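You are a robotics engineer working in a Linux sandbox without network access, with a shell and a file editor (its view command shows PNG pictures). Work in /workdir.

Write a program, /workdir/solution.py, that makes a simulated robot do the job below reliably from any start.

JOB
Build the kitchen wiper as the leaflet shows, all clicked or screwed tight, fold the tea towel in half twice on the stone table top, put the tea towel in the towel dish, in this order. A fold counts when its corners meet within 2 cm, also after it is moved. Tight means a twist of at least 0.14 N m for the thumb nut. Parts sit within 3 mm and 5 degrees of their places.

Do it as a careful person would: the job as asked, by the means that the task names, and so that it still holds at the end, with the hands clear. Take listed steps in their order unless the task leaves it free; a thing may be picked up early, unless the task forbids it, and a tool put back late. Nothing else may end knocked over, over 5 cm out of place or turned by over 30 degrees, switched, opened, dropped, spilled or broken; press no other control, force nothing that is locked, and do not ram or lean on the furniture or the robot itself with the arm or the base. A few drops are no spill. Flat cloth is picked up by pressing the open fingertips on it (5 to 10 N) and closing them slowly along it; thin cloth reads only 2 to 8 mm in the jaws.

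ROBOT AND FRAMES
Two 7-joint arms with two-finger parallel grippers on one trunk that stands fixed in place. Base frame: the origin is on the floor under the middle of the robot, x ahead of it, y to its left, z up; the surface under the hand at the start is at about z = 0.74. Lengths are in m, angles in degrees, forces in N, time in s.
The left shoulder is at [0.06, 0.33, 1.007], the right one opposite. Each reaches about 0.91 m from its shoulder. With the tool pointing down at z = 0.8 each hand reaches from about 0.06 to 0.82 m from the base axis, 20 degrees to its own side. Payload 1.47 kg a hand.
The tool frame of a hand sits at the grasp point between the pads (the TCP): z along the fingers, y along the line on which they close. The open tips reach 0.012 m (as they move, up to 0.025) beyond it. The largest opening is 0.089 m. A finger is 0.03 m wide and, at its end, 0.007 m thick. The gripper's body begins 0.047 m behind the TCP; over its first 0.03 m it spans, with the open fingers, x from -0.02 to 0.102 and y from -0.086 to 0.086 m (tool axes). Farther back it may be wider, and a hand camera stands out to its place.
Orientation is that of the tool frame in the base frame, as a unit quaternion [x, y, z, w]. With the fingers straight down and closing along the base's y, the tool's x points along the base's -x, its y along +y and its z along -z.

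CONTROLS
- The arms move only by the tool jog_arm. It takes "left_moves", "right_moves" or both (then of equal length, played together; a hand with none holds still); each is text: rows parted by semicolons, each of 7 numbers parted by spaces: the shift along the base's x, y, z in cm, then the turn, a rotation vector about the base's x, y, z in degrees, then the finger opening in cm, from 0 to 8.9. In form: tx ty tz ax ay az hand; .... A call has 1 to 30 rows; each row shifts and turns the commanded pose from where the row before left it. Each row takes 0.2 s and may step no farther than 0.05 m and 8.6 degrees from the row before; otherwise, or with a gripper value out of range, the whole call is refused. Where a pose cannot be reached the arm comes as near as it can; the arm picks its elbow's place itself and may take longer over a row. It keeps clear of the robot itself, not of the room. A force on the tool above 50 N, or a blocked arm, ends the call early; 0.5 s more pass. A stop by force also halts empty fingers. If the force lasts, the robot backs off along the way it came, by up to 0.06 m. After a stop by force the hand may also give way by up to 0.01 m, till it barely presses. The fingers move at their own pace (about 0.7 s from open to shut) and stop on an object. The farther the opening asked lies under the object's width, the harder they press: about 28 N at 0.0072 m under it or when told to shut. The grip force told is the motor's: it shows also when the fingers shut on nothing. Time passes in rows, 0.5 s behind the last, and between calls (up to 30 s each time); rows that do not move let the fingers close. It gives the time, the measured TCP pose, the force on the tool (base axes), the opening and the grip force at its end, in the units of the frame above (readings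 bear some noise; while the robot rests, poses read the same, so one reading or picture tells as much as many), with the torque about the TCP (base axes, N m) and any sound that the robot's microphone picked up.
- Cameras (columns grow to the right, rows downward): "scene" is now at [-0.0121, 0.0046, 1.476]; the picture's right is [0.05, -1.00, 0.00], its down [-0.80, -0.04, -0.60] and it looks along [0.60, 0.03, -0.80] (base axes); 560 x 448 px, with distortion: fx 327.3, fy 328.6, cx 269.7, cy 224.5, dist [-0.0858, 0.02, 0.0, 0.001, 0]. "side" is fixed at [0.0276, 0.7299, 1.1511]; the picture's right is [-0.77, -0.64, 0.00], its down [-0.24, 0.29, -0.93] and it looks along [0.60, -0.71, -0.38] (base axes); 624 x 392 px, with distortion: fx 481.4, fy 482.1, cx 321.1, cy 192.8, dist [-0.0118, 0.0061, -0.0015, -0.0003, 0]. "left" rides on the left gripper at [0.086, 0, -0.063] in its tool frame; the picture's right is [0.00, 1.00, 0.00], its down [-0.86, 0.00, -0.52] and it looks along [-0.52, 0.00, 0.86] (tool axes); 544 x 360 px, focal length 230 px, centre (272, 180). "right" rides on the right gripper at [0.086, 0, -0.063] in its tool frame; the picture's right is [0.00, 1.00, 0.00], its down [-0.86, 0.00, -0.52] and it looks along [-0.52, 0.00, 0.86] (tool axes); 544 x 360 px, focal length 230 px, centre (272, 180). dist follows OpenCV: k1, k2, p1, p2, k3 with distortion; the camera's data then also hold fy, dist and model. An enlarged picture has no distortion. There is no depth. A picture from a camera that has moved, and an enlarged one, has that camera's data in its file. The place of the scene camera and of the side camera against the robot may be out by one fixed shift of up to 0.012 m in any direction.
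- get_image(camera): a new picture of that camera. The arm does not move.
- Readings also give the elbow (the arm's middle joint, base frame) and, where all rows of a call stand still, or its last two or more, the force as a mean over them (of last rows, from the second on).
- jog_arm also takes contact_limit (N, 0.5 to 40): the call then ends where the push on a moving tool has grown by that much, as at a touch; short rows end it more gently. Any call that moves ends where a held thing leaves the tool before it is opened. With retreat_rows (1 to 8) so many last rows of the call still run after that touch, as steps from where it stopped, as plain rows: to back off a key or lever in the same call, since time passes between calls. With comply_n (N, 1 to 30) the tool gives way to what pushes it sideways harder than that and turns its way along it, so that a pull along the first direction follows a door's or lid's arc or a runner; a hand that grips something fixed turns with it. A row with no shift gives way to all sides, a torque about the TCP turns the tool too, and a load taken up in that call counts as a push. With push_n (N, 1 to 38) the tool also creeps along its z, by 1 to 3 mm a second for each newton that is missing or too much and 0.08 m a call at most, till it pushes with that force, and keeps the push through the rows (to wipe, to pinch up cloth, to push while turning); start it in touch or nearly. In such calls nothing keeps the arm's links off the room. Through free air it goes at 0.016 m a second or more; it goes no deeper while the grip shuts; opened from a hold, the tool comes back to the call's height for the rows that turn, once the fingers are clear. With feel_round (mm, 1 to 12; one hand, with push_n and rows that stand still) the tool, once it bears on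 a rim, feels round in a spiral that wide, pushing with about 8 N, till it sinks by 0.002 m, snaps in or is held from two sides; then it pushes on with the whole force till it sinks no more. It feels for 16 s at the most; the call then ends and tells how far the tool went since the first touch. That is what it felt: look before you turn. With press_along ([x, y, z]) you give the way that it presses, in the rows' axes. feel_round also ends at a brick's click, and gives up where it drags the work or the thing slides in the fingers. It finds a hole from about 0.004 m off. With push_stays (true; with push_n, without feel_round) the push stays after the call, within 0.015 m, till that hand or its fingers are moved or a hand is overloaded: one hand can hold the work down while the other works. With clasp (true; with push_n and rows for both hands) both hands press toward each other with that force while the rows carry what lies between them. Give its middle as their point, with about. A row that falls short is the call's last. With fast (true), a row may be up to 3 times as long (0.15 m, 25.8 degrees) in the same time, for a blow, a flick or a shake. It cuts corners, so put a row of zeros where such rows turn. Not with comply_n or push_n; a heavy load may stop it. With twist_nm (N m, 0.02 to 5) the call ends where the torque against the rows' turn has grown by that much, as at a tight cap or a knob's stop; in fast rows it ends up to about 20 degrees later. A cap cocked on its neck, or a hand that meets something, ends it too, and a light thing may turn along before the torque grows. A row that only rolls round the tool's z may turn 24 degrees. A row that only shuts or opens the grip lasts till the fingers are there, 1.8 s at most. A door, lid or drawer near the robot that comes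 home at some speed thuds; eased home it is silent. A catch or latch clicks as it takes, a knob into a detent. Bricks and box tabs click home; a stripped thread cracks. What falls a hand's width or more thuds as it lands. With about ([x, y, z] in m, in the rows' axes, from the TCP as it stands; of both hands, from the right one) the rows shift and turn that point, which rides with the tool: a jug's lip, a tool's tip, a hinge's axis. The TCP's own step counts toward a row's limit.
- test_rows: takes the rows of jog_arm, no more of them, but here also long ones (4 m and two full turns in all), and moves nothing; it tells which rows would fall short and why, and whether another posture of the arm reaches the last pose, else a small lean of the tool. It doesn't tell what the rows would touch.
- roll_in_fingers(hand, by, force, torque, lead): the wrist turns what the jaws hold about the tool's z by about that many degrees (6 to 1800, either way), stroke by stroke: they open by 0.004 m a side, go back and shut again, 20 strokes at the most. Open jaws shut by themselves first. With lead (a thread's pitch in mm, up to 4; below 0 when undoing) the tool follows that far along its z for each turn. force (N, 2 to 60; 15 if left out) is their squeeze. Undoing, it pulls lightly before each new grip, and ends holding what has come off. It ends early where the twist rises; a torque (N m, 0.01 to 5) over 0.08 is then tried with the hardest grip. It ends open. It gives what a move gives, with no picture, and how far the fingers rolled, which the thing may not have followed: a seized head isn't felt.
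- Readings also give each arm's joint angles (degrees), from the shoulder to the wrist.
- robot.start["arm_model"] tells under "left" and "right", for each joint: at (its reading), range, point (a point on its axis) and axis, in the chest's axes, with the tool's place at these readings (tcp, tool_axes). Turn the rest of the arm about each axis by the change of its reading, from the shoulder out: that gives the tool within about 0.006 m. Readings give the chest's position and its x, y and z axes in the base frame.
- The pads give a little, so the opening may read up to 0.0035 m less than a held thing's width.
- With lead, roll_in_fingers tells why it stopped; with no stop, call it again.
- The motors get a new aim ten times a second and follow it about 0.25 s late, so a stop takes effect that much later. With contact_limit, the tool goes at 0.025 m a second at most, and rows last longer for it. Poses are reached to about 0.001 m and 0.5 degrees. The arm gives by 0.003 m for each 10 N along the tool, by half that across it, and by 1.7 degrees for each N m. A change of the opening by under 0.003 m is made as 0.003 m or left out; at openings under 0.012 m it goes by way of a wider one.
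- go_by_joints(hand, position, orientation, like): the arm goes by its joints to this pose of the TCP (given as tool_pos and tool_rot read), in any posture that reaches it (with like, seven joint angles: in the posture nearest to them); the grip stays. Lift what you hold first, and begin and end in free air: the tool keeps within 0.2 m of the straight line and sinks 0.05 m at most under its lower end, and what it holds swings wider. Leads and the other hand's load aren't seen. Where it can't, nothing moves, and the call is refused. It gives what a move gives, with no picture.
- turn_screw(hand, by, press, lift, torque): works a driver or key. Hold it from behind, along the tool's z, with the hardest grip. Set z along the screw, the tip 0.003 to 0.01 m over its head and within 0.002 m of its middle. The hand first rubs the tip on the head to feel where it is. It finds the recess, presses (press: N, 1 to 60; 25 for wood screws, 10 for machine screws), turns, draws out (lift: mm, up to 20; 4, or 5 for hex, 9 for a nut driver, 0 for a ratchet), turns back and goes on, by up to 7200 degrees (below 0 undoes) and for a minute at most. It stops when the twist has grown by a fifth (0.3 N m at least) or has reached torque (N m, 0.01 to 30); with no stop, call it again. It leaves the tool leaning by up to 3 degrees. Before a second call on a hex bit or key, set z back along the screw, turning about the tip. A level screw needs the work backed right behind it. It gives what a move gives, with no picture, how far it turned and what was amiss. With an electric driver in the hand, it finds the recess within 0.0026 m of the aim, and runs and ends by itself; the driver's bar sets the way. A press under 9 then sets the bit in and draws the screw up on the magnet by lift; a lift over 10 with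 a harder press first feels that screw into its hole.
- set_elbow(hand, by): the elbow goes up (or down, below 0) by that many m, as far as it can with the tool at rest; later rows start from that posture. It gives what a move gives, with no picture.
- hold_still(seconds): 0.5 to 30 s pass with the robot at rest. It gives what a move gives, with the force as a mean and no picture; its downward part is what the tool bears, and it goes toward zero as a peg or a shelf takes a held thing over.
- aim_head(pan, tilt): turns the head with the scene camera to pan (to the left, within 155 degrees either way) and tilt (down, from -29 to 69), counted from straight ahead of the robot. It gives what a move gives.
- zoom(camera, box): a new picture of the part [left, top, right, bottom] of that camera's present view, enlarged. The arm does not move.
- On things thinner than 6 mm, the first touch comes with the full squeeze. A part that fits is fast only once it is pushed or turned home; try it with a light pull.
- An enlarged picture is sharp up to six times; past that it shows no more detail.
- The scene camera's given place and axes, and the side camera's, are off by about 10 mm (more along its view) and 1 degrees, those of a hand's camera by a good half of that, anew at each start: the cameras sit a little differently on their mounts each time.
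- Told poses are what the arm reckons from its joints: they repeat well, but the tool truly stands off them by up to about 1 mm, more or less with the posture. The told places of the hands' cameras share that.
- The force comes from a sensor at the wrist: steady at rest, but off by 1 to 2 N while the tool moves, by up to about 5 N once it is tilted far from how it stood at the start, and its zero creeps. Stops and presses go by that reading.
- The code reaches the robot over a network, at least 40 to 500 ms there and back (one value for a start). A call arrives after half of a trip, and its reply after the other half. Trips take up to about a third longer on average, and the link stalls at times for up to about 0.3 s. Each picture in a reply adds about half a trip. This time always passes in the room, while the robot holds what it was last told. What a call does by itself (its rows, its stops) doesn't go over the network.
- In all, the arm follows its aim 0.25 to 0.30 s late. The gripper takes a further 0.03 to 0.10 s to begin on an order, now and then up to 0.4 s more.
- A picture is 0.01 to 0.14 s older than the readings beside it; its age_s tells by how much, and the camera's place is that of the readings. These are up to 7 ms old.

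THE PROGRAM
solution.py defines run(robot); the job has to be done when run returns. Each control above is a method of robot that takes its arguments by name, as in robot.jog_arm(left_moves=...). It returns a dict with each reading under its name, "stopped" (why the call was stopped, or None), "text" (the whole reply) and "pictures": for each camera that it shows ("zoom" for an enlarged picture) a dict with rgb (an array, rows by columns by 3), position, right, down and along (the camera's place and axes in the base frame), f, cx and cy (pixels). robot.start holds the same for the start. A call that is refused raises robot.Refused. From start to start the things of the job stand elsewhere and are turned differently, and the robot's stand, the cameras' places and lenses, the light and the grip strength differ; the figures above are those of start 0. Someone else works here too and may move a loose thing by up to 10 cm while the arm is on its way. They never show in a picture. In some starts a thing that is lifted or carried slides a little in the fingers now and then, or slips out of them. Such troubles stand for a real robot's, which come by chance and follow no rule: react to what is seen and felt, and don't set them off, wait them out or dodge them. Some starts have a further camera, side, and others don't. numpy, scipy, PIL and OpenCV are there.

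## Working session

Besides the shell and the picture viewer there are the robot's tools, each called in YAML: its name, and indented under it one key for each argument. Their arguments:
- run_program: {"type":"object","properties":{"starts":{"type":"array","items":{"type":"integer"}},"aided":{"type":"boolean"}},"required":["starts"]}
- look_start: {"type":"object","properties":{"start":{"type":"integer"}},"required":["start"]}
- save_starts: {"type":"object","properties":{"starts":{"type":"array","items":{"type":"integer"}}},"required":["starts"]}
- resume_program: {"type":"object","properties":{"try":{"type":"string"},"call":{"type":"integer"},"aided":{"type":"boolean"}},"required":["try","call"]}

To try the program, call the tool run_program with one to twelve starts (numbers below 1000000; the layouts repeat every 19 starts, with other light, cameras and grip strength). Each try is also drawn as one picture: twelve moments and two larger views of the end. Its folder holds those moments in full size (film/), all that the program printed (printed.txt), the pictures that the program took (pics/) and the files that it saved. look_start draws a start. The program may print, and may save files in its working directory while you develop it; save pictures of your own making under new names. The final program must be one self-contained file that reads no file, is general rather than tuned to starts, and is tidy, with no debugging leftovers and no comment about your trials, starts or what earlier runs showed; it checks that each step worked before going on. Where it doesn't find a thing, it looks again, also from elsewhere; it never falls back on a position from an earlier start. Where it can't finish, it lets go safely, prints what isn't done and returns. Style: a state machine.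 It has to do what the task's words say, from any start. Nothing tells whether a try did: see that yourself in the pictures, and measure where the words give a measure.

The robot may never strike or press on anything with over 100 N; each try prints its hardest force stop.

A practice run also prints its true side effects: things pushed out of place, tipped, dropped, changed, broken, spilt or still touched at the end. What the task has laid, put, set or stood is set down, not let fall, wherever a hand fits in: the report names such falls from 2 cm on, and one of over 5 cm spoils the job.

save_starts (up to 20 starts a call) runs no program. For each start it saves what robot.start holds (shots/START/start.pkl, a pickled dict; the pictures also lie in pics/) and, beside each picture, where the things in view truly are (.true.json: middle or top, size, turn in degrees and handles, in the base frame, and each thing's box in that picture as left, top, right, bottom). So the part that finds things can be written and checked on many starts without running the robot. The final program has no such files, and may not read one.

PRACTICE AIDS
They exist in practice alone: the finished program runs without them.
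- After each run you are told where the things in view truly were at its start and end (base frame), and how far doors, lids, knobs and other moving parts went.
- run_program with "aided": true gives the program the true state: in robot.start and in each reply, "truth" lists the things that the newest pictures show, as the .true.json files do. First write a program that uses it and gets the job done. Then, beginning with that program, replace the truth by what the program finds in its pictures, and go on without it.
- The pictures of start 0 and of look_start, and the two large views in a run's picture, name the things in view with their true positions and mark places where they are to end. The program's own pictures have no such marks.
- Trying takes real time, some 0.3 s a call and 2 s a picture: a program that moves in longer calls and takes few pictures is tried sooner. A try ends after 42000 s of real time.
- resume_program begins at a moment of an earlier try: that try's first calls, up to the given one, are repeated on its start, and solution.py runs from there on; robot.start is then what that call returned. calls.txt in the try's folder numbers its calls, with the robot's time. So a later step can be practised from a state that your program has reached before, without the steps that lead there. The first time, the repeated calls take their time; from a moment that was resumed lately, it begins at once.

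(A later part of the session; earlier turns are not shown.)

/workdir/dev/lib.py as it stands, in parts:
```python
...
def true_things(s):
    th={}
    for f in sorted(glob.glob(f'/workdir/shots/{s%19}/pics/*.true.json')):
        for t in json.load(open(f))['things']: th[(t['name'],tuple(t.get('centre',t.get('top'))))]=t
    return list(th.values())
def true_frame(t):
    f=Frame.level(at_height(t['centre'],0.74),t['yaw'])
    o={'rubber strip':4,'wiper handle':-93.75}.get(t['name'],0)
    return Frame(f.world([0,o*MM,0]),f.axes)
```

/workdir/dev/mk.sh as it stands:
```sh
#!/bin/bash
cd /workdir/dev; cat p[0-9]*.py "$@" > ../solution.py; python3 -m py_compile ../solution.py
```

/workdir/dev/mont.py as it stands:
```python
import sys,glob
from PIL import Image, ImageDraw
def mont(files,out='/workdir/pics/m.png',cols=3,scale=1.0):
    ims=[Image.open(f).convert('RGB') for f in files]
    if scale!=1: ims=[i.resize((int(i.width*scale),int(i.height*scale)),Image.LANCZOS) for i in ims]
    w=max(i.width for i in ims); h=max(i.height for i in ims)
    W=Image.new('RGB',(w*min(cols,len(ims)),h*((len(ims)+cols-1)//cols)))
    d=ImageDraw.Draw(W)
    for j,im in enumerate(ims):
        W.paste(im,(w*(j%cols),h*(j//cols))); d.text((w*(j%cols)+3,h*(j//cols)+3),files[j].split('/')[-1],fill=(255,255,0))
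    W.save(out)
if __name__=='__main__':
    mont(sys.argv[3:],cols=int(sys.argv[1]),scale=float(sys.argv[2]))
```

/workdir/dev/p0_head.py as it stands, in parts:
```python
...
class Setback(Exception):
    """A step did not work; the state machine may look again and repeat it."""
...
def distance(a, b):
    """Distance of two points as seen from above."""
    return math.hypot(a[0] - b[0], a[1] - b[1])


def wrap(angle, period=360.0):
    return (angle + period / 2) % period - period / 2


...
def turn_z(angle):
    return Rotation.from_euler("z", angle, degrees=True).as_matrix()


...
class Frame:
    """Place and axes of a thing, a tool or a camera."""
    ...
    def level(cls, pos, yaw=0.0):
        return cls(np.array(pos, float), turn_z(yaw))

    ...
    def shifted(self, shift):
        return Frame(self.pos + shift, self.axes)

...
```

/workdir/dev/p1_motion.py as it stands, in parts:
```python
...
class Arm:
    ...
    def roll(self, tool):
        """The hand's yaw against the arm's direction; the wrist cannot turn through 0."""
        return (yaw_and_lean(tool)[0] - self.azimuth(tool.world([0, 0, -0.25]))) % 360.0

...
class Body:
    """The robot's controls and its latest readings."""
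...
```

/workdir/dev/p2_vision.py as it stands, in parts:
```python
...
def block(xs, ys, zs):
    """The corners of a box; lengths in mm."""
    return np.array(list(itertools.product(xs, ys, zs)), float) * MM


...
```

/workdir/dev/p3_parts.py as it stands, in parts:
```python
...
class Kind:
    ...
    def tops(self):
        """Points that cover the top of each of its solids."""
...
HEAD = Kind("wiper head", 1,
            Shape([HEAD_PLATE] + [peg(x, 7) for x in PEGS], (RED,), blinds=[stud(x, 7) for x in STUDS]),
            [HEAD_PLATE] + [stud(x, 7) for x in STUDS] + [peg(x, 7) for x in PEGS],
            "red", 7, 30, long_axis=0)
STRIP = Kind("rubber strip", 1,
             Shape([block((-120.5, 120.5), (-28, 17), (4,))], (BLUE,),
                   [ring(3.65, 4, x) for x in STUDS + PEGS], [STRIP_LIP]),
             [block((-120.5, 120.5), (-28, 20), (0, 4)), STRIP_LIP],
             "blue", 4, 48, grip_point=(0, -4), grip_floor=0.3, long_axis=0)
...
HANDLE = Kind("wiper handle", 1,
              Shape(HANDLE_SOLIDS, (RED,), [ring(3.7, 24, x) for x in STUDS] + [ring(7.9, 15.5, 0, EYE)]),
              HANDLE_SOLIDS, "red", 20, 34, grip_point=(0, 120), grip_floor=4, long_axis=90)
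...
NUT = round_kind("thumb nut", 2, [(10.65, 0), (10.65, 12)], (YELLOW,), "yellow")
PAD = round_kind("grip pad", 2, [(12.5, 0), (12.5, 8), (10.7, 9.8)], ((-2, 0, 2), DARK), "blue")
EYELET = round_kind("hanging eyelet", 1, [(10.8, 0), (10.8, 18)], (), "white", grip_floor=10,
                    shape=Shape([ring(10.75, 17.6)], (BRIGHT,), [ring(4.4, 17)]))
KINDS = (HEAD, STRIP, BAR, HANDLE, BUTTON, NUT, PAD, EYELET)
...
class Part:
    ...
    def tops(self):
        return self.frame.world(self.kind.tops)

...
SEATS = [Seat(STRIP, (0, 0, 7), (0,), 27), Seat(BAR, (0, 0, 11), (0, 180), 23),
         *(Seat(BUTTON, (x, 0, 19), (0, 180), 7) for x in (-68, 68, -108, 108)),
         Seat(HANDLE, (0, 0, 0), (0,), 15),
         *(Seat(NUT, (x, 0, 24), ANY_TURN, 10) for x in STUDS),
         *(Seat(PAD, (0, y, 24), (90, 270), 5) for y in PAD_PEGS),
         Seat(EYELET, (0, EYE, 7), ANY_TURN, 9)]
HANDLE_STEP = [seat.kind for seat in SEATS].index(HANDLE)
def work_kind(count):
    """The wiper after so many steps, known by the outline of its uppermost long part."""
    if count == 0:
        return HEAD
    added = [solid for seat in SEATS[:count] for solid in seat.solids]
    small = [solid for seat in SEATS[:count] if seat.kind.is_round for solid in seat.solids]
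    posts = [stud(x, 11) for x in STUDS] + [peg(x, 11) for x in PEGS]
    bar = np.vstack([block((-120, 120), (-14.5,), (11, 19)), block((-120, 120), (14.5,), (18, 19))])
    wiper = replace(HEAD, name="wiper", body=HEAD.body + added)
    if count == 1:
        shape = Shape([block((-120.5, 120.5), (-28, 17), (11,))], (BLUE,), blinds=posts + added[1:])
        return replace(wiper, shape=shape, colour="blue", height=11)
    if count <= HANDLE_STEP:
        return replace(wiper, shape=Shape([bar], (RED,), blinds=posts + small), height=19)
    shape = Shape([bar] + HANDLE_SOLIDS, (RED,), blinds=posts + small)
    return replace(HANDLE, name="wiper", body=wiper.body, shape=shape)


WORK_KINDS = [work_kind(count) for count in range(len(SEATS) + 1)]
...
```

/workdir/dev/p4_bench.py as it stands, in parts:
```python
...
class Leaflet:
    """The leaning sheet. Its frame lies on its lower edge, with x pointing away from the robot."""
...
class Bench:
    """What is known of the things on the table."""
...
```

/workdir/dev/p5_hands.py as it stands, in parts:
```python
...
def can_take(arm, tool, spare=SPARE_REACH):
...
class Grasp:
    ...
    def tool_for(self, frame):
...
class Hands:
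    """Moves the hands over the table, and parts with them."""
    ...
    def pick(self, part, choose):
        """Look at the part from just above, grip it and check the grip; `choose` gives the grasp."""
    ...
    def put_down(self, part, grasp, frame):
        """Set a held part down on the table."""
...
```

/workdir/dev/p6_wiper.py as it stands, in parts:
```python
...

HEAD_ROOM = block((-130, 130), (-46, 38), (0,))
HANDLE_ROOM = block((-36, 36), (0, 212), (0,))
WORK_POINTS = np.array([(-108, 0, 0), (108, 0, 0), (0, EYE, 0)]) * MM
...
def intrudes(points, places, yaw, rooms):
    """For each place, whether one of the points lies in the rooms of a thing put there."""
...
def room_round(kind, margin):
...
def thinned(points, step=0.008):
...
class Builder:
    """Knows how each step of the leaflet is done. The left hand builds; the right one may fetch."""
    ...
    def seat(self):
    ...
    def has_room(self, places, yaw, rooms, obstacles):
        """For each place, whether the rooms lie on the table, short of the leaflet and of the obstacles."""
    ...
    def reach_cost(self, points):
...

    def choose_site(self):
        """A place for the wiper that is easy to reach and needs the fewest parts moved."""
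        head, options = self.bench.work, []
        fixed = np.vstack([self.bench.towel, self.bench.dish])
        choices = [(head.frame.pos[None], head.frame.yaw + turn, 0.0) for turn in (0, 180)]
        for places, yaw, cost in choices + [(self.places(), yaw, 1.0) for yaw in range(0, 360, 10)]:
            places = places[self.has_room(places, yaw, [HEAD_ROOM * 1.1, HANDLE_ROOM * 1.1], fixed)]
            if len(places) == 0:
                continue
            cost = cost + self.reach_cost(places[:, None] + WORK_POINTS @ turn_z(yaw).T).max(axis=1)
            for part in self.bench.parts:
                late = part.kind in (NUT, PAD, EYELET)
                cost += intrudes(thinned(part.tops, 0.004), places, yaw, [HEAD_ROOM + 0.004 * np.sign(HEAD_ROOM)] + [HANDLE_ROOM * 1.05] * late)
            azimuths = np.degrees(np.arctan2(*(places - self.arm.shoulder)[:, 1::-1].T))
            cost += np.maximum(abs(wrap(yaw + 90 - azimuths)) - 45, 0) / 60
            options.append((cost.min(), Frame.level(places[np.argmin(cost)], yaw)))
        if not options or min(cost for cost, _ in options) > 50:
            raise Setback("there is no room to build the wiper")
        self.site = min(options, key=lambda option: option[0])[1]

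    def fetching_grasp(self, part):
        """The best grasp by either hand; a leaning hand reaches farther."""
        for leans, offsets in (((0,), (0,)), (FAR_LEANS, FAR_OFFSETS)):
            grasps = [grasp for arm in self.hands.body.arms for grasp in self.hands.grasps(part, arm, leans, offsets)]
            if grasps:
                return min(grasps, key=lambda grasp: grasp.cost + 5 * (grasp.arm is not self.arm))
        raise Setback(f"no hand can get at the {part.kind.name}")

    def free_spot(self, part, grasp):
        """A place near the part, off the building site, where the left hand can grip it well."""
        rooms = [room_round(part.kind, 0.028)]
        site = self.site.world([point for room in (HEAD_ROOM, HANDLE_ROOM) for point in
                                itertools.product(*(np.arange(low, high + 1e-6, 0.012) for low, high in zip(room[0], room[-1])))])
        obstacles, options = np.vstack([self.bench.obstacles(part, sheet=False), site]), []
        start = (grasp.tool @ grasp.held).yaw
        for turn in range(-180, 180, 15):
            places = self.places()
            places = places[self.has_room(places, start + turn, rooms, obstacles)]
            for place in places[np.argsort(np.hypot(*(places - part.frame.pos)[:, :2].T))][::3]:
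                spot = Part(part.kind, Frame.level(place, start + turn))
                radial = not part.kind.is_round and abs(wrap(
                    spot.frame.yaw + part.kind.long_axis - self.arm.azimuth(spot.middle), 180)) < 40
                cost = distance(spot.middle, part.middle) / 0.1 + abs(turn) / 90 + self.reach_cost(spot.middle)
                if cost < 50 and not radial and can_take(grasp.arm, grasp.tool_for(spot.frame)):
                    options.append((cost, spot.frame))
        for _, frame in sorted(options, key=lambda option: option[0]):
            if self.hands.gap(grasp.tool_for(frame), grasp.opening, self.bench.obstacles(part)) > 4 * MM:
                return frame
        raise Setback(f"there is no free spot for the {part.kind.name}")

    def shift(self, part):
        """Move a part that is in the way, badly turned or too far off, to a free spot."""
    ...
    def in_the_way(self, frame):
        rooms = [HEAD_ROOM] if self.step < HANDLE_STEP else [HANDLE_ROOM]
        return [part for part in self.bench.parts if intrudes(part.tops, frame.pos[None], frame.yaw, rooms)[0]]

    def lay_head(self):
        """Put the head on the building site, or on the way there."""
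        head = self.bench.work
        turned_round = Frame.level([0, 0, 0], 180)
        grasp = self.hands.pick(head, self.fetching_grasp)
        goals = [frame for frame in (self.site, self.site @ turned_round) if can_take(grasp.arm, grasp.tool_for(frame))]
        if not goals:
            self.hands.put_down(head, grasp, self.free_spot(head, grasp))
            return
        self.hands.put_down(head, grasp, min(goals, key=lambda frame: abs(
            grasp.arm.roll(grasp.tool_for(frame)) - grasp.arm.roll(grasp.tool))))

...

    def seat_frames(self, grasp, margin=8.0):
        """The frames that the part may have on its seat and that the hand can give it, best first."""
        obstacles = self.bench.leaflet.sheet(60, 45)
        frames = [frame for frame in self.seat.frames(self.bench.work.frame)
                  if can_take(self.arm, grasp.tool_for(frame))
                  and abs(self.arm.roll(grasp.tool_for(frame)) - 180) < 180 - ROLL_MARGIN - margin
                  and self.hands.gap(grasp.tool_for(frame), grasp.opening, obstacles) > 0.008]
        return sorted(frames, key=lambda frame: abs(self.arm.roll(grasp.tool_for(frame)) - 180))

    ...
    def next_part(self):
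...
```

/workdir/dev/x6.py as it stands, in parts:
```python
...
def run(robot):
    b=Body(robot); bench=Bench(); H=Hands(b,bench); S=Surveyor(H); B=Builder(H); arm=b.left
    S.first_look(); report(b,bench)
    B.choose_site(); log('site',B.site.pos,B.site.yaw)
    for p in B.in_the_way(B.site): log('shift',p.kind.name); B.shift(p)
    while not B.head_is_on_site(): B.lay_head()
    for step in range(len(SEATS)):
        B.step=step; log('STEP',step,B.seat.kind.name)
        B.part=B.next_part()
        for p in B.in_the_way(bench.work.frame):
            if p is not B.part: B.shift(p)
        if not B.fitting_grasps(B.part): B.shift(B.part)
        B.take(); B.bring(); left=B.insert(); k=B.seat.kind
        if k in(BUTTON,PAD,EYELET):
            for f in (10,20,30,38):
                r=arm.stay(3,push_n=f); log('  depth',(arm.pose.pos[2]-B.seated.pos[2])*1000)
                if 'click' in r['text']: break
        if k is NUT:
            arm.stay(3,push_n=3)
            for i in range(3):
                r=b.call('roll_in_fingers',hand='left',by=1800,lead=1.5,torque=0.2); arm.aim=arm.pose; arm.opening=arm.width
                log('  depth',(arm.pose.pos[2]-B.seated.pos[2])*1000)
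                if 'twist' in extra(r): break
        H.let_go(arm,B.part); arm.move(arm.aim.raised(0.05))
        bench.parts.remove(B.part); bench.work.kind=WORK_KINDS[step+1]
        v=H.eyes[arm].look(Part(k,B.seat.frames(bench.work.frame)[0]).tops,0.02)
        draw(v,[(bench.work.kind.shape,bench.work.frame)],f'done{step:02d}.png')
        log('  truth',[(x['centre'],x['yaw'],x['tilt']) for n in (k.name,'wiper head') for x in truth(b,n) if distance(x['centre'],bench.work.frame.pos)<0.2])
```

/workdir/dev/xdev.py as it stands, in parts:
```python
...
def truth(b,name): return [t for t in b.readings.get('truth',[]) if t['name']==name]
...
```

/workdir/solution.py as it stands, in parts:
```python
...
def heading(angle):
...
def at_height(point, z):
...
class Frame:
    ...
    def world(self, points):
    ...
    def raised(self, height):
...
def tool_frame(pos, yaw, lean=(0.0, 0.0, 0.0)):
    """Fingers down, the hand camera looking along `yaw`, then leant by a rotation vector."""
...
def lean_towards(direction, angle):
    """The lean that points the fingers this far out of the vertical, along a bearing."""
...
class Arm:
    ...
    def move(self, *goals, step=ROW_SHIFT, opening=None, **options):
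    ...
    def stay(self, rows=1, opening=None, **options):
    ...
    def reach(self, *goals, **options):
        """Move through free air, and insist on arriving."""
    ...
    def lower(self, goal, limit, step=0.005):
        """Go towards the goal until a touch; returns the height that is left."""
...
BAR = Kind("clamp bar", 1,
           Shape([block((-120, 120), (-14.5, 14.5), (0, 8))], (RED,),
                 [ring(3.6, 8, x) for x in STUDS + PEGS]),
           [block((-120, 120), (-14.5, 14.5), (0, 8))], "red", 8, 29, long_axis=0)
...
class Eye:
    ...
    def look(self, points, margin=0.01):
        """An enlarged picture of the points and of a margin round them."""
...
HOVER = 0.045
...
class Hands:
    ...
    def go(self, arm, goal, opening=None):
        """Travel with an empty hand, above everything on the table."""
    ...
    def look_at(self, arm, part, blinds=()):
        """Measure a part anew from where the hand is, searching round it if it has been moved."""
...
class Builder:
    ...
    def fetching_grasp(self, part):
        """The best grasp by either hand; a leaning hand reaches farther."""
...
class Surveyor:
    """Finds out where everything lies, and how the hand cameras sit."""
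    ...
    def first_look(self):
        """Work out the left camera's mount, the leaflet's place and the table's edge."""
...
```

```bash
cd /workdir/dev; python3 - <<'E'
s=open('p3_parts.py').read()
s=s.replace('''wiper = replace(HEAD, name="wiper", body=HEAD.body + added)''','''wiper = replace(STRIP, name="wiper", body=HEAD.body + added, grip_floor=4)''')
s=s.replace('''shape=shape, colour="blue", height=11)''','''shape=shape, height=11)''')
s=s.replace('''blinds=posts + small), height=19)''','''blinds=posts + small), colour="red", height=19)''')
open('p3_parts.py','w').write(s)
s=open('p6_wiper.py').read()
s=s.replace('''HEAD_ROOM = block((-130, 130), (-46, 38), (0,))
HANDLE_ROOM = block((-36, 36), (0, 212), (0,))''','''HEAD_ROOMS = [block((-127, 127), (-34, 26), (0,)), block((-22, 22), (-48, 40), (0,))]
WIPER_ROOMS = HEAD_ROOMS + [block((-36, 36), (0, 210), (0,))]''')
i=s.index('    def choose_site');j=s.index('    def fetching_grasp')
s=s[:i]+'''    def site_cost(self, places, yaw, whole, ignored):
        """How much trouble it is to build at each place, up to the buttons or the whole wiper."""
        rooms = [room + 0.003 * np.sign(room) for room in (WIPER_ROOMS if whole else HEAD_ROOMS)]
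        cost = 100.0 * ~self.has_room(places, yaw, rooms, np.vstack([self.bench.towel, self.bench.dish]))
        cost += self.reach_cost(places[:, None] + WORK_POINTS[:2 + whole] @ turn_z(yaw).T).max(axis=1)
        for part in self.bench.parts:
            if part.kind is not ignored:
                own = rooms if part.kind in (NUT, PAD, EYELET) else rooms[:len(HEAD_ROOMS)]
                cost += (1 if part.kind.is_round else 8) * intrudes(thinned(part.tops, 0.004), places, yaw, own)
        azimuths = np.degrees(np.arctan2(*(places - self.arm.shoulder)[:, 1::-1].T))
        return cost + whole * np.maximum(abs(wrap(yaw + 90 - azimuths)) - 130, 0) / 20

    def choose_site(self):
        """The place for the coming steps that is easy to reach and needs the fewest things moved."""
        here, options = self.bench.work.frame, []
        choices = [(here.pos[None], here.yaw + turn, True) for turn in ((0, 180) if self.step == 0 else (0,))]
        for places, yaw, stays in choices + [(self.places(), yaw, False) for yaw in range(0, 360, 15)]:
            ignored = self.seat.kind if stays else None
            cost = self.site_cost(places, yaw, True, ignored)
            if self.step == 0:
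                cost = np.minimum(cost, self.site_cost(places, yaw, False, ignored) + 1.2)
            if not stays:
                cost += 1 + np.hypot(*(places - here.pos)[:, :2].T) + abs(wrap(yaw - here.yaw, 360 if self.step else 180)) / 360
            options.append((cost.min(), Frame.level(places[np.argmin(cost)], yaw)))
        cost, self.site = min(options, key=lambda option: option[0])
        log("site", round(cost, 2), self.site.pos, round(self.site.yaw), "from", here.pos, round(here.yaw))
        if cost > 50:
            raise Setback("there is no room to build the wiper")

    @property
    def rooms(self):
        return HEAD_ROOMS if self.step < HANDLE_STEP else WIPER_ROOMS

'''+s[j:]
s=s.replace("rooms = [room_round(part.kind, 0.028)]","rooms = [room_round(part.kind, 0.028 if part.kind.is_round else 0.012)]")
s=s.replace("for room in (HEAD_ROOM, HANDLE_ROOM) for point in","for room in (WIPER_ROOMS if part.kind in (NUT, PAD, EYELET) else HEAD_ROOMS) for point in")
s=s.replace('''        rooms = [HEAD_ROOM] if self.step < HANDLE_STEP else [HANDLE_ROOM]
        return [part for part in self.bench.parts if intrudes(part.tops, frame.pos[None], frame.yaw, rooms)[0]]''','''        return [part for part in self.bench.parts if intrudes(part.tops, frame.pos[None], frame.yaw, self.rooms)[0]]''')
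i=s.index('    def lay_head');j=s.index('    def seat_frames')
s=s[:i]+'''    def site_frames(self):
        """The frames that the work may have on its site; the bare head is the same either way round."""
        return [self.site @ Frame.level([0, 0, 0], turn) for turn in ((0, 180) if self.step == 0 else (0,))]

    def move_work(self):
        """Put the work on its site, or halfway where the wrist cannot turn it that far."""
        work = self.bench.work
        grasp = self.hands.pick(work, self.fetching_grasp)
        goals = [frame for frame in self.site_frames() if can_take(grasp.arm, grasp.tool_for(frame))]
        goal = min(goals, key=lambda frame: abs(grasp.arm.roll(grasp.tool_for(frame)) - grasp.arm.roll(grasp.tool)), default=None)
        self.hands.put_down(work, grasp, goal or self.free_spot(work, grasp))

    def work_is_on_site(self):
        work = self.bench.work
        for frame in self.site_frames():
            if distance(work.frame.pos, frame.pos) < 0.006 and abs(wrap(work.frame.yaw - frame.yaw)) < 3:
                work.frame = Frame.level(work.frame.pos, work.frame.yaw + self.site.yaw - frame.yaw)
                return True
        return False

'''+s[j:]
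open('p6_wiper.py','w').write(s)
s=open('x6.py').read()
i=s.index("    B.choose_site()");j=s.index("        B.part=B.next_part()")
s=s[:i]+'''    for step in range(len(SEATS)):
        B.step=step; log('STEP',step,B.seat.kind.name)
        if step in(0,6):
            B.choose_site()
            while not B.work_is_on_site():
                for p in B.in_the_way(B.site):
                    if p.kind is not HANDLE: log('shift',p.kind.name); B.shift(p)
                B.move_work()
'''+s[j:]
open('x6.py','w').write(s)
E
cat > t_site.py <<'E'
from lib import *
import time
log=print
class FakeRobot:
    def __init__(s,n): s.start=pickle.load(open(f'/workdir/shots/{n}/start.pkl','rb'))
KN={k.name:k for k in KINDS}
def setup(s):
    T=true_things(s); b=Body(FakeRobot(s)); bench=Bench(); tab=[t for t in T if 'stone' in t['name']][0]['top']
    P=[Part(KN[t['name']],true_frame(t)) for t in T if t['name'] in KN]
    bench.work=[p for p in P if p.kind is HEAD][0]; bench.parts=[p for p in P if p.kind is not HEAD]
    foot={1:.826,4:.846,7:.795,11:.713,15:.759,17:.864}.get(s,tab[0]+0.115)
    bench.leaflet=Leaflet(Frame.level([foot,tab[1]+0.27,0.74]),0.585,0.22); bench.front=tab[0]-0.35
    bench.left_end=max(tab[1]+0.47,*(p.tops[:,1].max()+0.02 for p in P))
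    tw=[t for t in T if t['name']=='tea towel'][0]; c=np.array(tw['own_corners']+[[tw['own_corners'][0][0]-0.03,tw['own_corners'][0][1]+0.02,0.78]])
    w=np.random.default_rng(0).dirichlet([0.3]*5,1500); bench.towel=w@c; bench.towel[:,2]=0.78
    H=Hands(b,bench); return b,bench,H,Builder(H)
if __name__=='__main__':
  for s in range(19):
    b,bench,H,B=setup(s); t0=time.time(); print('--',s,len(bench.parts),end=' ')
    B.choose_site(); print('    way',[p.kind.name for p in B.in_the_way(B.site)],round(time.time()-t0,1),end=' ')
    bench.work=Part(WORK_KINDS[6],B.site); B.step=6; bench.parts=[p for p in bench.parts if p.kind in(HANDLE,NUT,PAD,EYELET) and p not in B.in_the_way(B.site)[:0]]
    B.choose_site()
E
python3 t_site.py
```

```text
-- 0 12 Traceback (most recent call last):
  File "/workdir/dev/t_site.py", line 20, in <module>
    B.choose_site(); print('    way',[p.kind.name for p in B.in_the_way(B.site)],round(time.time()-t0,1),end=' ')
    ~~~~~~~~~~~~~^^
  File "/workdir/dev/p6_wiper.py", line 83, in choose_site
    log("site", round(cost, 2), self.site.pos, round(self.site.yaw), "from", here.pos, round(here.yaw))
    ^^^
NameError: name 'log' is not defined
```

```bash
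cd /workdir/dev; echo "log=print" >> lib.py; python3 t_site.py
```

```text
-- 0 12 site 1.21 [0.528 0.066 0.74 ] -94 from [0.528 0.066 0.74 ] -94
    way [] 7.0 site 1.16 [0.4   0.055 0.74 ] -90 from [0.528 0.066 0.74 ] -94
-- 1 12 site 1.62 [0.579 0.058 0.74 ] -89 from [0.579 0.058 0.74 ] -89
    way [] 5.5 site 1.71 [0.575 0.205 0.74 ] 180 from [0.579 0.058 0.74 ] -89
-- 2 12 site 1.2 [0.484 0.056 0.74 ] 83 from [0.484 0.056 0.74 ] 83
    way [] 8.4 site 1.25 [0.475 0.07  0.74 ] 0 from [0.484 0.056 0.74 ] 83
-- 3 12 site 1.01 [0.421 0.115 0.74 ] -90 from [0.421 0.115 0.74 ] -90
    way ['rubber strip'] 9.0 site 1.01 [0.421 0.115 0.74 ] -90 from [0.421 0.115 0.74 ] -90
-- 4 12 site 1.26 [0.558 0.114 0.74 ] -83 from [0.558 0.114 0.74 ] -83
    way [] 7.1 site 1.15 [0.465 0.175 0.74 ] -75 from [0.558 0.114 0.74 ] -83
-- 5 12 site 1.07 [0.41  0.115 0.74 ] -90 from [0.446 0.073 0.74 ] -94
    way [] 7.4 site 0.0 [0.41  0.115 0.74 ] -90 from [0.41  0.115 0.74 ] -90
-- 6 12 site 1.03 [0.39  0.115 0.74 ] -90 from [0.381 0.098 0.74 ] 94
    way [] 9.3 site 0.0 [0.39  0.115 0.74 ] -90 from [0.39  0.115 0.74 ] -90
-- 7 12 site 1.41 [0.475 0.01  0.74 ] 0 from [ 0.52  -0.029  0.74 ] -94
    way [] 6.0 site 0.11 [0.475 0.01  0.74 ] 0 from [0.475 0.01  0.74 ] 0
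-- 8 12 site 0.28 [0.48  0.143 0.74 ] -89 from [0.48  0.143 0.74 ] -89
    way [] 8.8 site 0.28 [0.48  0.143 0.74 ] -89 from [0.48  0.143 0.74 ] -89
-- 9 12 site 2.02 [ 0.526 -0.05   0.74 ] -93 from [ 0.526 -0.05   0.74 ] -93
    way ['rubber strip'] 5.5 site 1.27 [0.45  0.175 0.74 ] -90 from [ 0.526 -0.05   0.74 ] -93
-- 10 12 site 1.2 [0.513 0.099 0.74 ] -86 from [0.513 0.099 0.74 ] -86
    way [] 7.5 site 1.39 [0.505 0.205 0.74 ] 15 from [0.513 0.099 0.74 ] -86
-- 11 12 site 1.2 [0.376 0.017 0.74 ] -92 from [0.376 0.017 0.74 ] -92
    way [] 9.8 site 1.05 [0.345 0.055 0.74 ] -90 from [0.376 0.017 0.74 ] -92
-- 12 12 site 1.24 [0.46  0.115 0.74 ] -75 from [ 0.472 -0.028  0.74 ] -91
    way [] 6.8 site 0.05 [0.46  0.115 0.74 ] -75 from [0.46  0.115 0.74 ] -75
-- 13 12 site 1.2 [0.536 0.095 0.74 ] -95 from [0.536 0.095 0.74 ] -95
    way [] 6.4 site 1.19 [0.465 0.13  0.74 ] -75 from [0.536 0.095 0.74 ] -95
-- 14 12 site 2.48 [0.54 0.19 0.74] 150 from [0.782 0.277 0.74 ] -88
    way ['grip pad'] 7.0 site 1.06 [0.54 0.19 0.74] 150 from [0.54 0.19 0.74] 150
-- 15 12 site 1.44 [0.545 0.295 0.74 ] 30 from [0.697 0.095 0.74 ] 99
    way [] 8.1 site 0.0 [0.545 0.295 0.74 ] 30 from [0.545 0.295 0.74 ] 30
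-- 16 12 site 1.08 [0.45  0.135 0.74 ] -90 from [0.45  0.135 0.74 ] -90
    way [] 8.6 site 1.04 [0.425 0.16  0.74 ] -90 from [0.45  0.135 0.74 ] -90
-- 17 12 site 1.2 [0.533 0.084 0.74 ] -95 from [0.533 0.084 0.74 ] -95
    way [] 5.7 site 1.22 [0.45  0.115 0.74 ] -90 from [0.533 0.084 0.74 ] -95
-- 18 12 site 0.18 [0.462 0.137 0.74 ] -94 from [0.462 0.137 0.74 ] -94
    way [] 8.7 site 0.18 [0.462 0.137 0.74 ] -94 from [0.462 0.137 0.74 ] -94
```

```bash
cd /workdir/dev; python3 - <<'E'
s=open('p6_wiper.py').read()
s=s.replace('''        for places, yaw, stays in choices + [(self.places(), yaw, False) for yaw in range(0, 360, 15)]:
''','''        near = self.places()[self.reach_cost(self.places()) < 1]
        for places, yaw, stays in choices + [(near, yaw, False) for yaw in range(0, 360, 15)]:
''')
open('p6_wiper.py','w').write(s)
E
./mk.sh xdev.py x6.py
```

```text
(no output)
```

run_program:
  starts: [16]
  aided: true

```text
start 16: the program crashed; ended at 98 s after 45 calls; force stops 0; side effects: none; picture: runs/009_start16/film.png
truly, at the start (base frame, m): wiper head middle [0.45, 0.135, 0.757], turned -90.0 degrees; rubber strip middle [0.38, 0.081, 0.746], turned -83.0 degrees; clamp bar middle [0.63, 0.113, 0.744], turned -94.0 degrees; wiper handle middle [0.503, 0.353, 0.754], turned -90.0 degrees; black button middle [0.355, 0.54, 0.745], turned -107.0 degrees; black button middle [0.357, 0.403, 0.745], turned 57.0 degrees; black button middle [0.556, 0.456, 0.745], turned 22.0 degrees; black button middle [0.388, 0.476, 0.745], turned 69.0 degrees; thumb nut middle [0.349, 0.28, 0.746], turned 142.0 degrees; thumb nut middle [0.514, 0.075, 0.746], turned 85.0 degrees; grip pad middle [0.621, -0.039, 0.745], turned 74.0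 degrees; grip pad middle [0.562, 0.107, 0.745], turned 92.0 degrees; hanging eyelet middle [0.559, 0.222, 0.749], turned 80.0 degrees; tea towel middle [0.545, -0.135, 0.755], its own corners [[0.497, -0.034, 0.741], [0.465, -0.105, 0.741], [0.609, -0.286, 0.741], [0.666, -0.107, 0.741]], 41% lying open; stone table top top [0.64, 0.0, 0.74], turned -90.0 degrees; towel dish top [0.495, -0.45, 0.744], turned -111.0 degrees
truly, at the end (base frame, m): wiper head middle [0.45, 0.135, 0.757], turned -90.0 degrees; rubber strip middle [0.379, 0.081, 0.746], turned -83.0 degrees; clamp bar middle [0.63, 0.113, 0.744], turned -94.0 degrees; wiper handle middle [0.503, 0.353, 0.754], turned -90.0 degrees; black button middle [0.355, 0.54, 0.745], turned -107.0 degrees; black button middle [0.357, 0.403, 0.745], turned 57.0 degrees; black button middle [0.556, 0.456, 0.745], turned 22.0 degrees; black button middle [0.388, 0.476, 0.745], turned 69.0 degrees; thumb nut middle [0.349, 0.28, 0.746], turned 142.0 degrees; thumb nut middle [0.514, 0.075, 0.746], turned 85.0 degrees; grip pad middle [0.621, -0.039, 0.745], turned 74.0 degrees; grip pad middle [0.562, 0.107, 0.745], turned 92.0 degrees; hanging eyelet middle [0.559, 0.222, 0.749], turned 80.0 degrees; tea towel middle [0.545, -0.135, 0.755], its own corners [[0.497, -0.034, 0.741], [0.465, -0.105, 0.741], [0.609, -0.286, 0.741], [0.666, -0.107, 0.741]], 41% lying open; stone table top top [0.64, 0.0, 0.74], turned -90.0 degrees; towel dish top [0.495, -0.45, 0.744], turned -111.0 degrees
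Traceback (most recent call last):
  File "solution.py", line 1579, in run
    B.take(); B.bring(); left=B.insert(); k=B.seat.kind
    ~~~~~~^^
  File "solution.py", line 1417, in take
    self.grasp = self.hands.pick(self.part, self.fitting_grasp)
                 ~~~~~~~~~~~~~~~^^^^^^^^^^^^^^^^^^^^^^^^^^^^^^^
  File "solution.py", line 1196, in pick
    raise Lost(f"the fingers missed the {part.kind.name}")
<run_path>.Lost: the fingers missed the rubber strip
```

```bash
cd /workdir; tail -8 runs/009_start16/log.txt | cut -c1-220; python3 dev/mont.py 2 1 runs/009_start16/pics/$(ls runs/009_start16/pics | grep png | tail -1) runs/009_start16/film/11*.png
```

```text
STEP 0 rubber strip
site 1.07 [0.4487 0.1338 0.74  ] -90 from [0.4487 0.1338 0.74  ] 90
40 t89.2 jog_ r 12  [ 0.3591 -0.4496  1.0502] y100.3 l0.2 F [ 0.1 -0.1  0.1] Tz -0.01 g 0.0888 0.0 
41 t92.3 jog_ l 12  [0.3787 0.0803 0.8078] y97.4 l0.1 F [-0.4  0.   0.1] Tz 0.01 g 0.0609 0.0 
42 zoom left [42, 0, 497, 301]
43 t93.8 jog_ l 1  [0.379  0.0815 0.8   ] y97.4 l0.1 F [-0.4  0.1  0. ] Tz 0.0 g 0.0609 0.1 
44 t96.2 jog_ l 8 {'contact_limit': 5} [0.3786 0.0813 0.7634] y97.4 l0.1 F [-0.4 -0.2  0.1] Tz 0.01 g 0.0609 0.1 
45 t97.6 jog_ l 1  [0.3787 0.0813 0.7642] y97.4 l0.2 F [ 0.  -0.4  1.5] Tz 0.01 g 0.0405 0.1 
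```

View /workdir/pics/m.png

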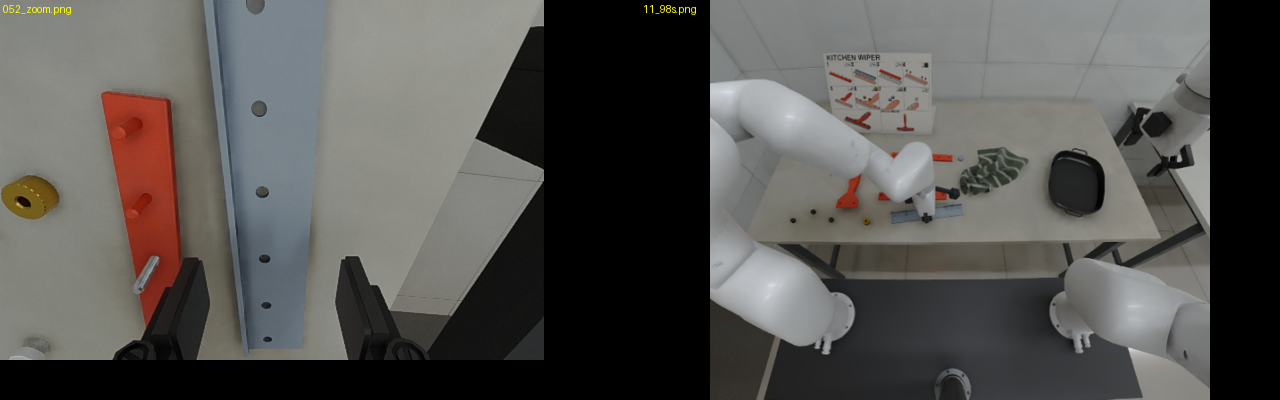

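```bash
cd /workdir/dev; cat >> xdev.py <<'E'
def _kinds(): return {**{'k%d'%i:k for i,k in enumerate(KINDS)},**{'w%d'%i:k for i,k in enumerate(WORK_KINDS) if i},**{'s%d'%i:k for i,k in enumerate(SEATS)}}
def _module():
    m=types.ModuleType(__name__); m.__dict__.update(globals()); sys.modules[__name__]=m
def save(obj,body,tag=''):
    _module(); ids={id(v):k for k,v in _kinds().items()}; ids[id(body.robot)]='robot'
    class P(pickle.Pickler):
        def persistent_id(s,o): return ids.get(id(o))
    body.readings.pop('pictures',None)
    with open('ck%04d.pkl'%body.count,'wb') as f: P(f).dump(obj)
    log('CHECKPOINT',body.count,tag)
def load(path,robot):
    _module(); table={**_kinds(),'robot':robot}
    class U(pickle.Unpickler):
        def persistent_load(s,k): return table[k]
    return U(io.BytesIO(base64.b64decode(path))).load()
def report(b,bench):
    for p in bench.things:
        t=[t for t in truth(b,p.kind.name) if distance(t['centre'],p.middle)<0.04]
        log('  ',p.kind.name,p.frame.pos,round(p.frame.yaw,1),round(p.merit,2),[(x['centre'],x['yaw'],x['tilt']) for x in t])
E
cat > mk.sh <<'E'
#!/bin/bash
# mk.sh files... ; CK=path embeds a checkpoint
cd /workdir/dev; cat p[0-9]*.py "$@" > ../solution.py
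if [ $# -gt 0 ]; then if [ -n "$CK" ]; then echo "CK='$(base64 -w0 /workdir/runs/$CK)'" >> ../solution.py; else echo "CK=None" >> ../solution.py; fi; fi
python3 -m py_compile ../solution.py
E
cat > x7.py <<'E'
def run(robot):
    b=Body(robot); bench=Bench(); H=Hands(b,bench); S=Surveyor(H); B=Builder(H); arm=b.left
    S.first_look(); save((b,bench,H,B),b)
    eye=H.eyes[arm]; P={p.kind:p for p in bench.things}
    st=P[STRIP]
    for k,p in ((STRIP,st),(BAR,P[BAR]),(HEAD,P[HEAD])):
        end=p.frame.world([-0.12,0,0.003]); y=p.frame.yaw
        if p.frame.axes[1,0]>0: end=p.frame.world([0.12,0,0.003]); y+=180
        H.go(arm,tool_frame(at_height(end-0.0*heading(y),0.80),y,lean_towards(y,28)),0.089)
        eye.look([end],0.03)
    g=B.fetching_grasp(st); H.go(arm,g.tool.raised(HOVER),g.opening); H.look_at(arm,st); g=B.fetching_grasp(st)
    arm.reach(g.tool.raised(0.02)); arm.lower(g.tool.raised(-0.004),4,0.002); eye.look([st.middle],0.035)
    arm.stay(3,push_n=3)
    for o in (0.05,0.046,0.042,0.038,0.034):
        arm.stay(2,opening=o,push_n=3)
    eye.look([st.middle],0.035); arm.move(arm.aim.raised(0.02)); eye.look([st.middle],0.1)
E
./mk.sh xdev.py x7.py
```

```text
(no output)
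```

run_program:
  starts: [16]
  aided: true

```text
start 16: the program ran to its end; ended at 122 s after 63 calls; force stops 0; side effects: wiper lip is still touched; picture: runs/010_start16/film.png
truly, at the start (base frame, m): wiper head middle [0.45, 0.135, 0.757], turned -90.0 degrees; rubber strip middle [0.38, 0.081, 0.746], turned -83.0 degrees; clamp bar middle [0.63, 0.113, 0.744], turned -94.0 degrees; wiper handle middle [0.503, 0.353, 0.754], turned -90.0 degrees; black button middle [0.355, 0.54, 0.745], turned -107.0 degrees; black button middle [0.357, 0.403, 0.745], turned 57.0 degrees; black button middle [0.556, 0.456, 0.745], turned 22.0 degrees; black button middle [0.388, 0.476, 0.745], turned 69.0 degrees; thumb nut middle [0.349, 0.28, 0.746], turned 142.0 degrees; thumb nut middle [0.514, 0.075, 0.746], turned 85.0 degrees; grip pad middle [0.621, -0.039, 0.745], turned 74.0 degrees; grip pad middle [0.562, 0.107, 0.745], turned 92.0 degrees; hanging eyelet middle [0.559, 0.222, 0.749], turned 80.0 degrees; tea towel middle [0.545, -0.135, 0.755], its own corners [[0.497, -0.034, 0.741], [0.465, -0.105, 0.741], [0.609, -0.286, 0.741], [0.666, -0.107, 0.741]], 41% lying open; stone table top top [0.64, 0.0, 0.74], turned -90.0 degrees; towel dish top [0.495, -0.45, 0.744], turned -111.0 degrees
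truly, at the end (base frame, m): wiper head middle [0.45, 0.135, 0.757], turned -90.0 degrees; rubber strip middle [0.379, 0.08, 0.765], turned -83.0 degrees; clamp bar middle [0.63, 0.113, 0.744], turned -94.0 degrees; wiper handle middle [0.503, 0.353, 0.754], turned -90.0 degrees; black button middle [0.355, 0.54, 0.745], turned -107.0 degrees; black button middle [0.357, 0.403, 0.745], turned 57.0 degrees; black button middle [0.556, 0.456, 0.745], turned 22.0 degrees; black button middle [0.388, 0.476, 0.745], turned 69.0 degrees; thumb nut middle [0.349, 0.28, 0.746], turned 142.0 degrees; thumb nut middle [0.514, 0.075, 0.746], turned 85.0 degrees; grip pad middle [0.621, -0.039, 0.745], turned 74.0 degrees; grip pad middle [0.562, 0.107, 0.745], turned 92.0 degrees; hanging eyelet middle [0.559, 0.222, 0.749], turned 80.0 degrees; tea towel middle [0.545, -0.135, 0.755], its own corners [[0.497, -0.034, 0.741], [0.465, -0.105, 0.741], [0.609, -0.286, 0.741], [0.666, -0.107, 0.741]], 41% lying open; stone table top top [0.64, 0.0, 0.74], turned -90.0 degrees; towel dish top [0.495, -0.45, 0.744], turned -111.0 degrees
```

```bash
cd /workdir; R=$(ls -d runs/* | tail -1); tail -22 $R/log.txt | grep -v zoom | cut -c1-200; python3 dev/mont.py 3 1 $(ls $R/pics/*.png | tail -6)
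```

```text
43 t89.2 jog_ l 1  [0.3668 0.2002 0.8288] y-82.5 l27.9 F [-1.6 -1.4  0. ] Tz 0.12 g 0.0888 0.0 
44 t92.2 jog_ l 10  [0.6369 0.2321 0.7987] y-93.8 l28.0 F [-1.5 -1.4  0.1] Tz 0.11 g 0.0888 0.0 
46 t93.7 jog_ l 1  [0.6372 0.2318 0.8292] y-93.8 l27.9 F [-1.3 -1.3  0.1] Tz 0.08 g 0.0888 0.0 
47 t96.1 jog_ l 8  [0.4479 0.2543 0.7994] y-89.9 l28.1 F [-1.  -1.4  0.3] Tz 0.08 g 0.0888 0.1 
49 t97.6 jog_ l 1  [0.448  0.254  0.8293] y-89.9 l27.9 F [-0.8 -1.4  0.3] Tz 0.05 g 0.0888 0.2 
50 t103.8 jog_ l 27  [0.3777 0.0812 0.8077] y97.4 l0.1 F [-0.4  0.4 -0.1] Tz 0.0 g 0.0609 0.1 
52 t105.3 jog_ l 1  [0.378  0.0817 0.7821] y97.4 l0.1 F [-0.7 -0.2  0.1] Tz 0.0 g 0.0609 0.1 
53 t109.0 jog_ l 13 {'contact_limit': 4} [0.3786 0.082  0.7607] y97.5 l0.2 F [-0.6  0.2  0.7] Tz 0.02 g 0.0609 0.2 stopped in row 13 (left hand): TOUCH
55 t110.8 jog_ l 3 {'push_n': 3} [0.379  0.082  0.7606] y97.4 l0.0 F [-1.3  0.8  3.3] Tz 0.0 g 0.0609 0.1 
56 t112.6 jog_ l 2 {'push_n': 3} [0.3782 0.0824 0.7628] y97.4 l0.0 F [-1.2  0.3  2.9] Tz 0.01 g 0.0495 0.4 
57 t114.6 jog_ l 2 {'push_n': 3} [0.3784 0.0823 0.7632] y97.4 l0.0 F [-0.7  0.6  2.1] Tz 0.01 g 0.0465 0.5 
58 t116.5 jog_ l 2 {'push_n': 3} [0.3785 0.0818 0.7641] y97.5 l0.0 F [-0.6  0.8  3.4] Tz 0.01 g 0.0411 2.1 
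59 t117.9 jog_ l 2 {'push_n': 3} [0.3786 0.0819 0.7644] y97.4 l0.0 F [-0.5  0.  -0.6] Tz 0.0 g 0.0387 1.0 stopped in row 2 (left hand): the held thing left the tool; the commanded pose is now the meas
60 t119.8 jog_ l 2 {'push_n': 3} [0.379  0.0815 0.7646] y97.4 l0.0 F [-0.6 -0.2 -0.2] Tz 0.0 g 0.0351 0.4 stopped in row 2 (left hand): the held thing left the tool; the commanded pose is now the meas
62 t121.2 jog_ l 1  [0.3787 0.0811 0.7846] y97.4 l0.0 F [-0.4 -0.1 -0.6] Tz 0.0 g 0.0348 1.2 
```

View /workdir/pics/m.png

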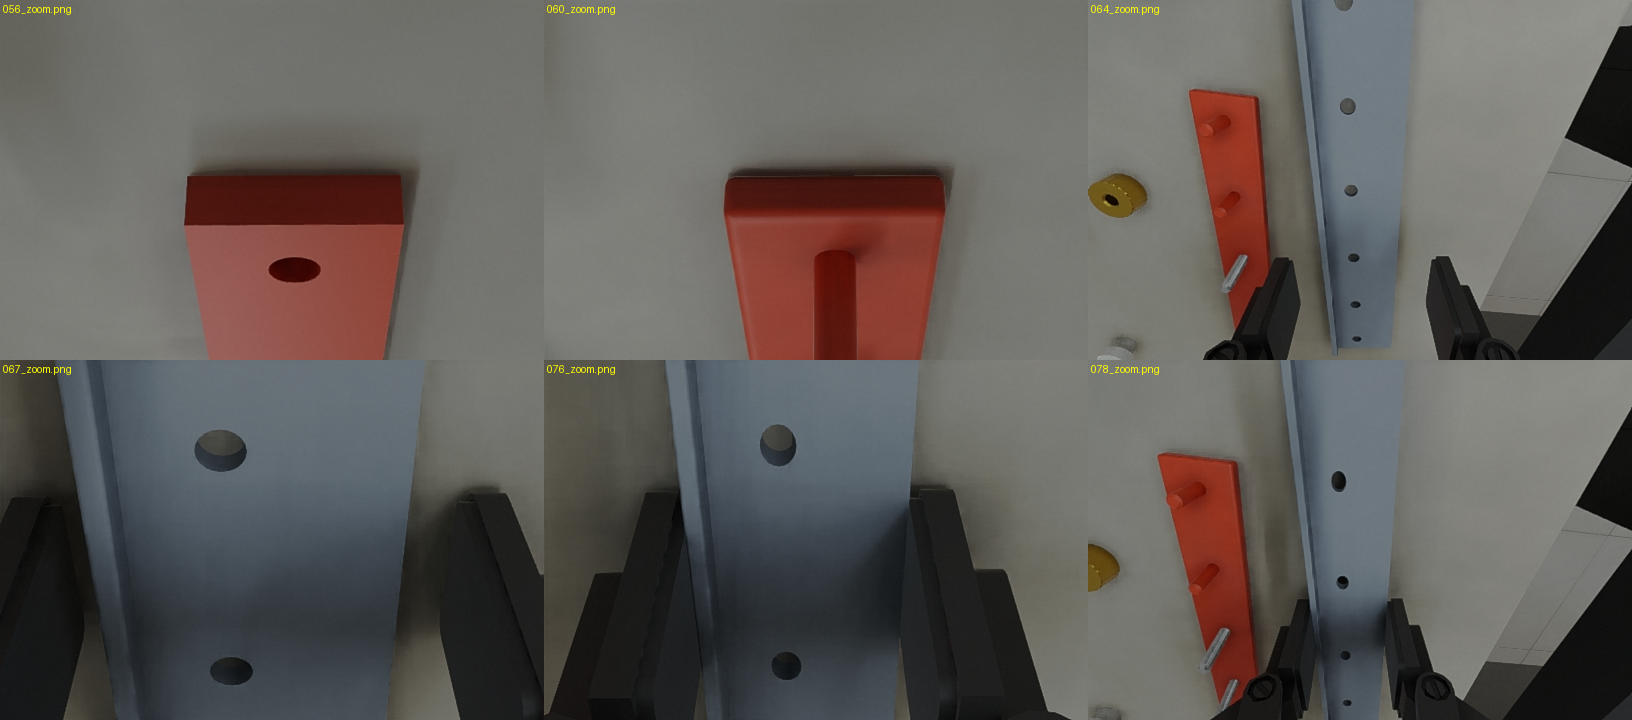

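```bash
cd /workdir/dev; grep CHECK ../runs/010_start16/log.txt; cat > x8.py <<'E'
def run(robot):
    b,bench,H,B=load(CK,robot); arm=b.left
    eye=H.eyes[arm]; P={p.kind:p for p in bench.things}
    st=P[STRIP]
    g=B.fetching_grasp(st); H.go(arm,g.tool.raised(HOVER),g.opening); H.look_at(arm,st); g=B.fetching_grasp(st)
    t=Frame(st.frame.world([0,0.018,0.0045+0.025]),g.tool.axes)
    arm.reach(t.raised(0.02),opening=0.013); arm.lower(t,4,0.002); eye.look([st.middle],0.035)
    arm.stay(opening=0.0); eye.look([st.middle],0.035)
    arm.move(arm.aim.raised(0.02)); eye.look([st.middle],0.1); log(truth(b,'rubber strip'))
    arm.move(arm.aim.shifted([0,0.1,0.01]),arm.aim.raised(0.01)); eye.look([st.middle],0.1); log(truth(b,'rubber strip'))
    arm.lower(t,4,0.003); arm.stay(opening=0.013); arm.move(arm.aim.raised(0.03))
    H.go(arm,g.tool.raised(HOVER),g.opening); H.look_at(arm,st); g=B.fetching_grasp(st)
    arm.lower(g.tool.raised(0.001),4)
    for o in (0.044,0.040,0.034,0.028,0.022,0.016):
        arm.stay(2,opening=o)
    eye.look([st.middle],0.035);arm.stay(opening=0.06); eye.look([st.middle],0.1)
E
CK=010_start16/ck0039.pkl ./mk.sh xdev.py x8.py
```

```text
CHECKPOINT 39 
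```

resume_program:
  try: "010_start16"
  call: 39
  aided: true

```text
start 16: the program ran to its end; ended at 118 s after 28 calls; force stops 0; side effects: none; picture: runs/011_start16/film.png
truly, at the start (base frame, m): wiper head middle [0.45, 0.135, 0.757], turned -90.0 degrees; rubber strip middle [0.38, 0.081, 0.746], turned -83.0 degrees; clamp bar middle [0.63, 0.113, 0.744], turned -94.0 degrees; wiper handle middle [0.503, 0.353, 0.754], turned -90.0 degrees; black button middle [0.355, 0.54, 0.745], turned -107.0 degrees; black button middle [0.357, 0.403, 0.745], turned 57.0 degrees; black button middle [0.556, 0.456, 0.745], turned 22.0 degrees; black button middle [0.388, 0.476, 0.745], turned 69.0 degrees; thumb nut middle [0.349, 0.28, 0.746], turned 142.0 degrees; thumb nut middle [0.514, 0.075, 0.746], turned 85.0 degrees; grip pad middle [0.621, -0.039, 0.745], turned 74.0 degrees; grip pad middle [0.562, 0.107, 0.745], turned 92.0 degrees; hanging eyelet middle [0.559, 0.222, 0.749], turned 80.0 degrees; tea towel middle [0.545, -0.135, 0.755], its own corners [[0.497, -0.034, 0.741], [0.465, -0.105, 0.741], [0.609, -0.286, 0.741], [0.666, -0.107, 0.741]], 41% lying open; stone table top top [0.64, 0.0, 0.74], turned -90.0 degrees; towel dish top [0.495, -0.45, 0.744], turned -111.0 degrees
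truly, at the end (base frame, m): wiper head middle [0.45, 0.135, 0.757], turned -90.0 degrees; rubber strip middle [0.377, 0.08, 0.746], turned -83.0 degrees; clamp bar middle [0.63, 0.113, 0.744], turned -94.0 degrees; wiper handle middle [0.503, 0.353, 0.754], turned -90.0 degrees; black button middle [0.355, 0.54, 0.745], turned -107.0 degrees; black button middle [0.357, 0.403, 0.745], turned 57.0 degrees; black button middle [0.556, 0.456, 0.745], turned 22.0 degrees; black button middle [0.388, 0.476, 0.745], turned 69.0 degrees; thumb nut middle [0.349, 0.28, 0.746], turned 142.0 degrees; thumb nut middle [0.514, 0.075, 0.746], turned 85.0 degrees; grip pad middle [0.621, -0.039, 0.745], turned 74.0 degrees; grip pad middle [0.562, 0.107, 0.745], turned 92.0 degrees; hanging eyelet middle [0.559, 0.222, 0.749], turned 80.0 degrees; tea towel middle [0.545, -0.135, 0.755], its own corners [[0.497, -0.034, 0.741], [0.465, -0.105, 0.741], [0.609, -0.286, 0.741], [0.666, -0.107, 0.741]], 41% lying open; stone table top top [0.64, 0.0, 0.74], turned -90.0 degrees; towel dish top [0.495, -0.45, 0.744], turned -111.0 degrees
```

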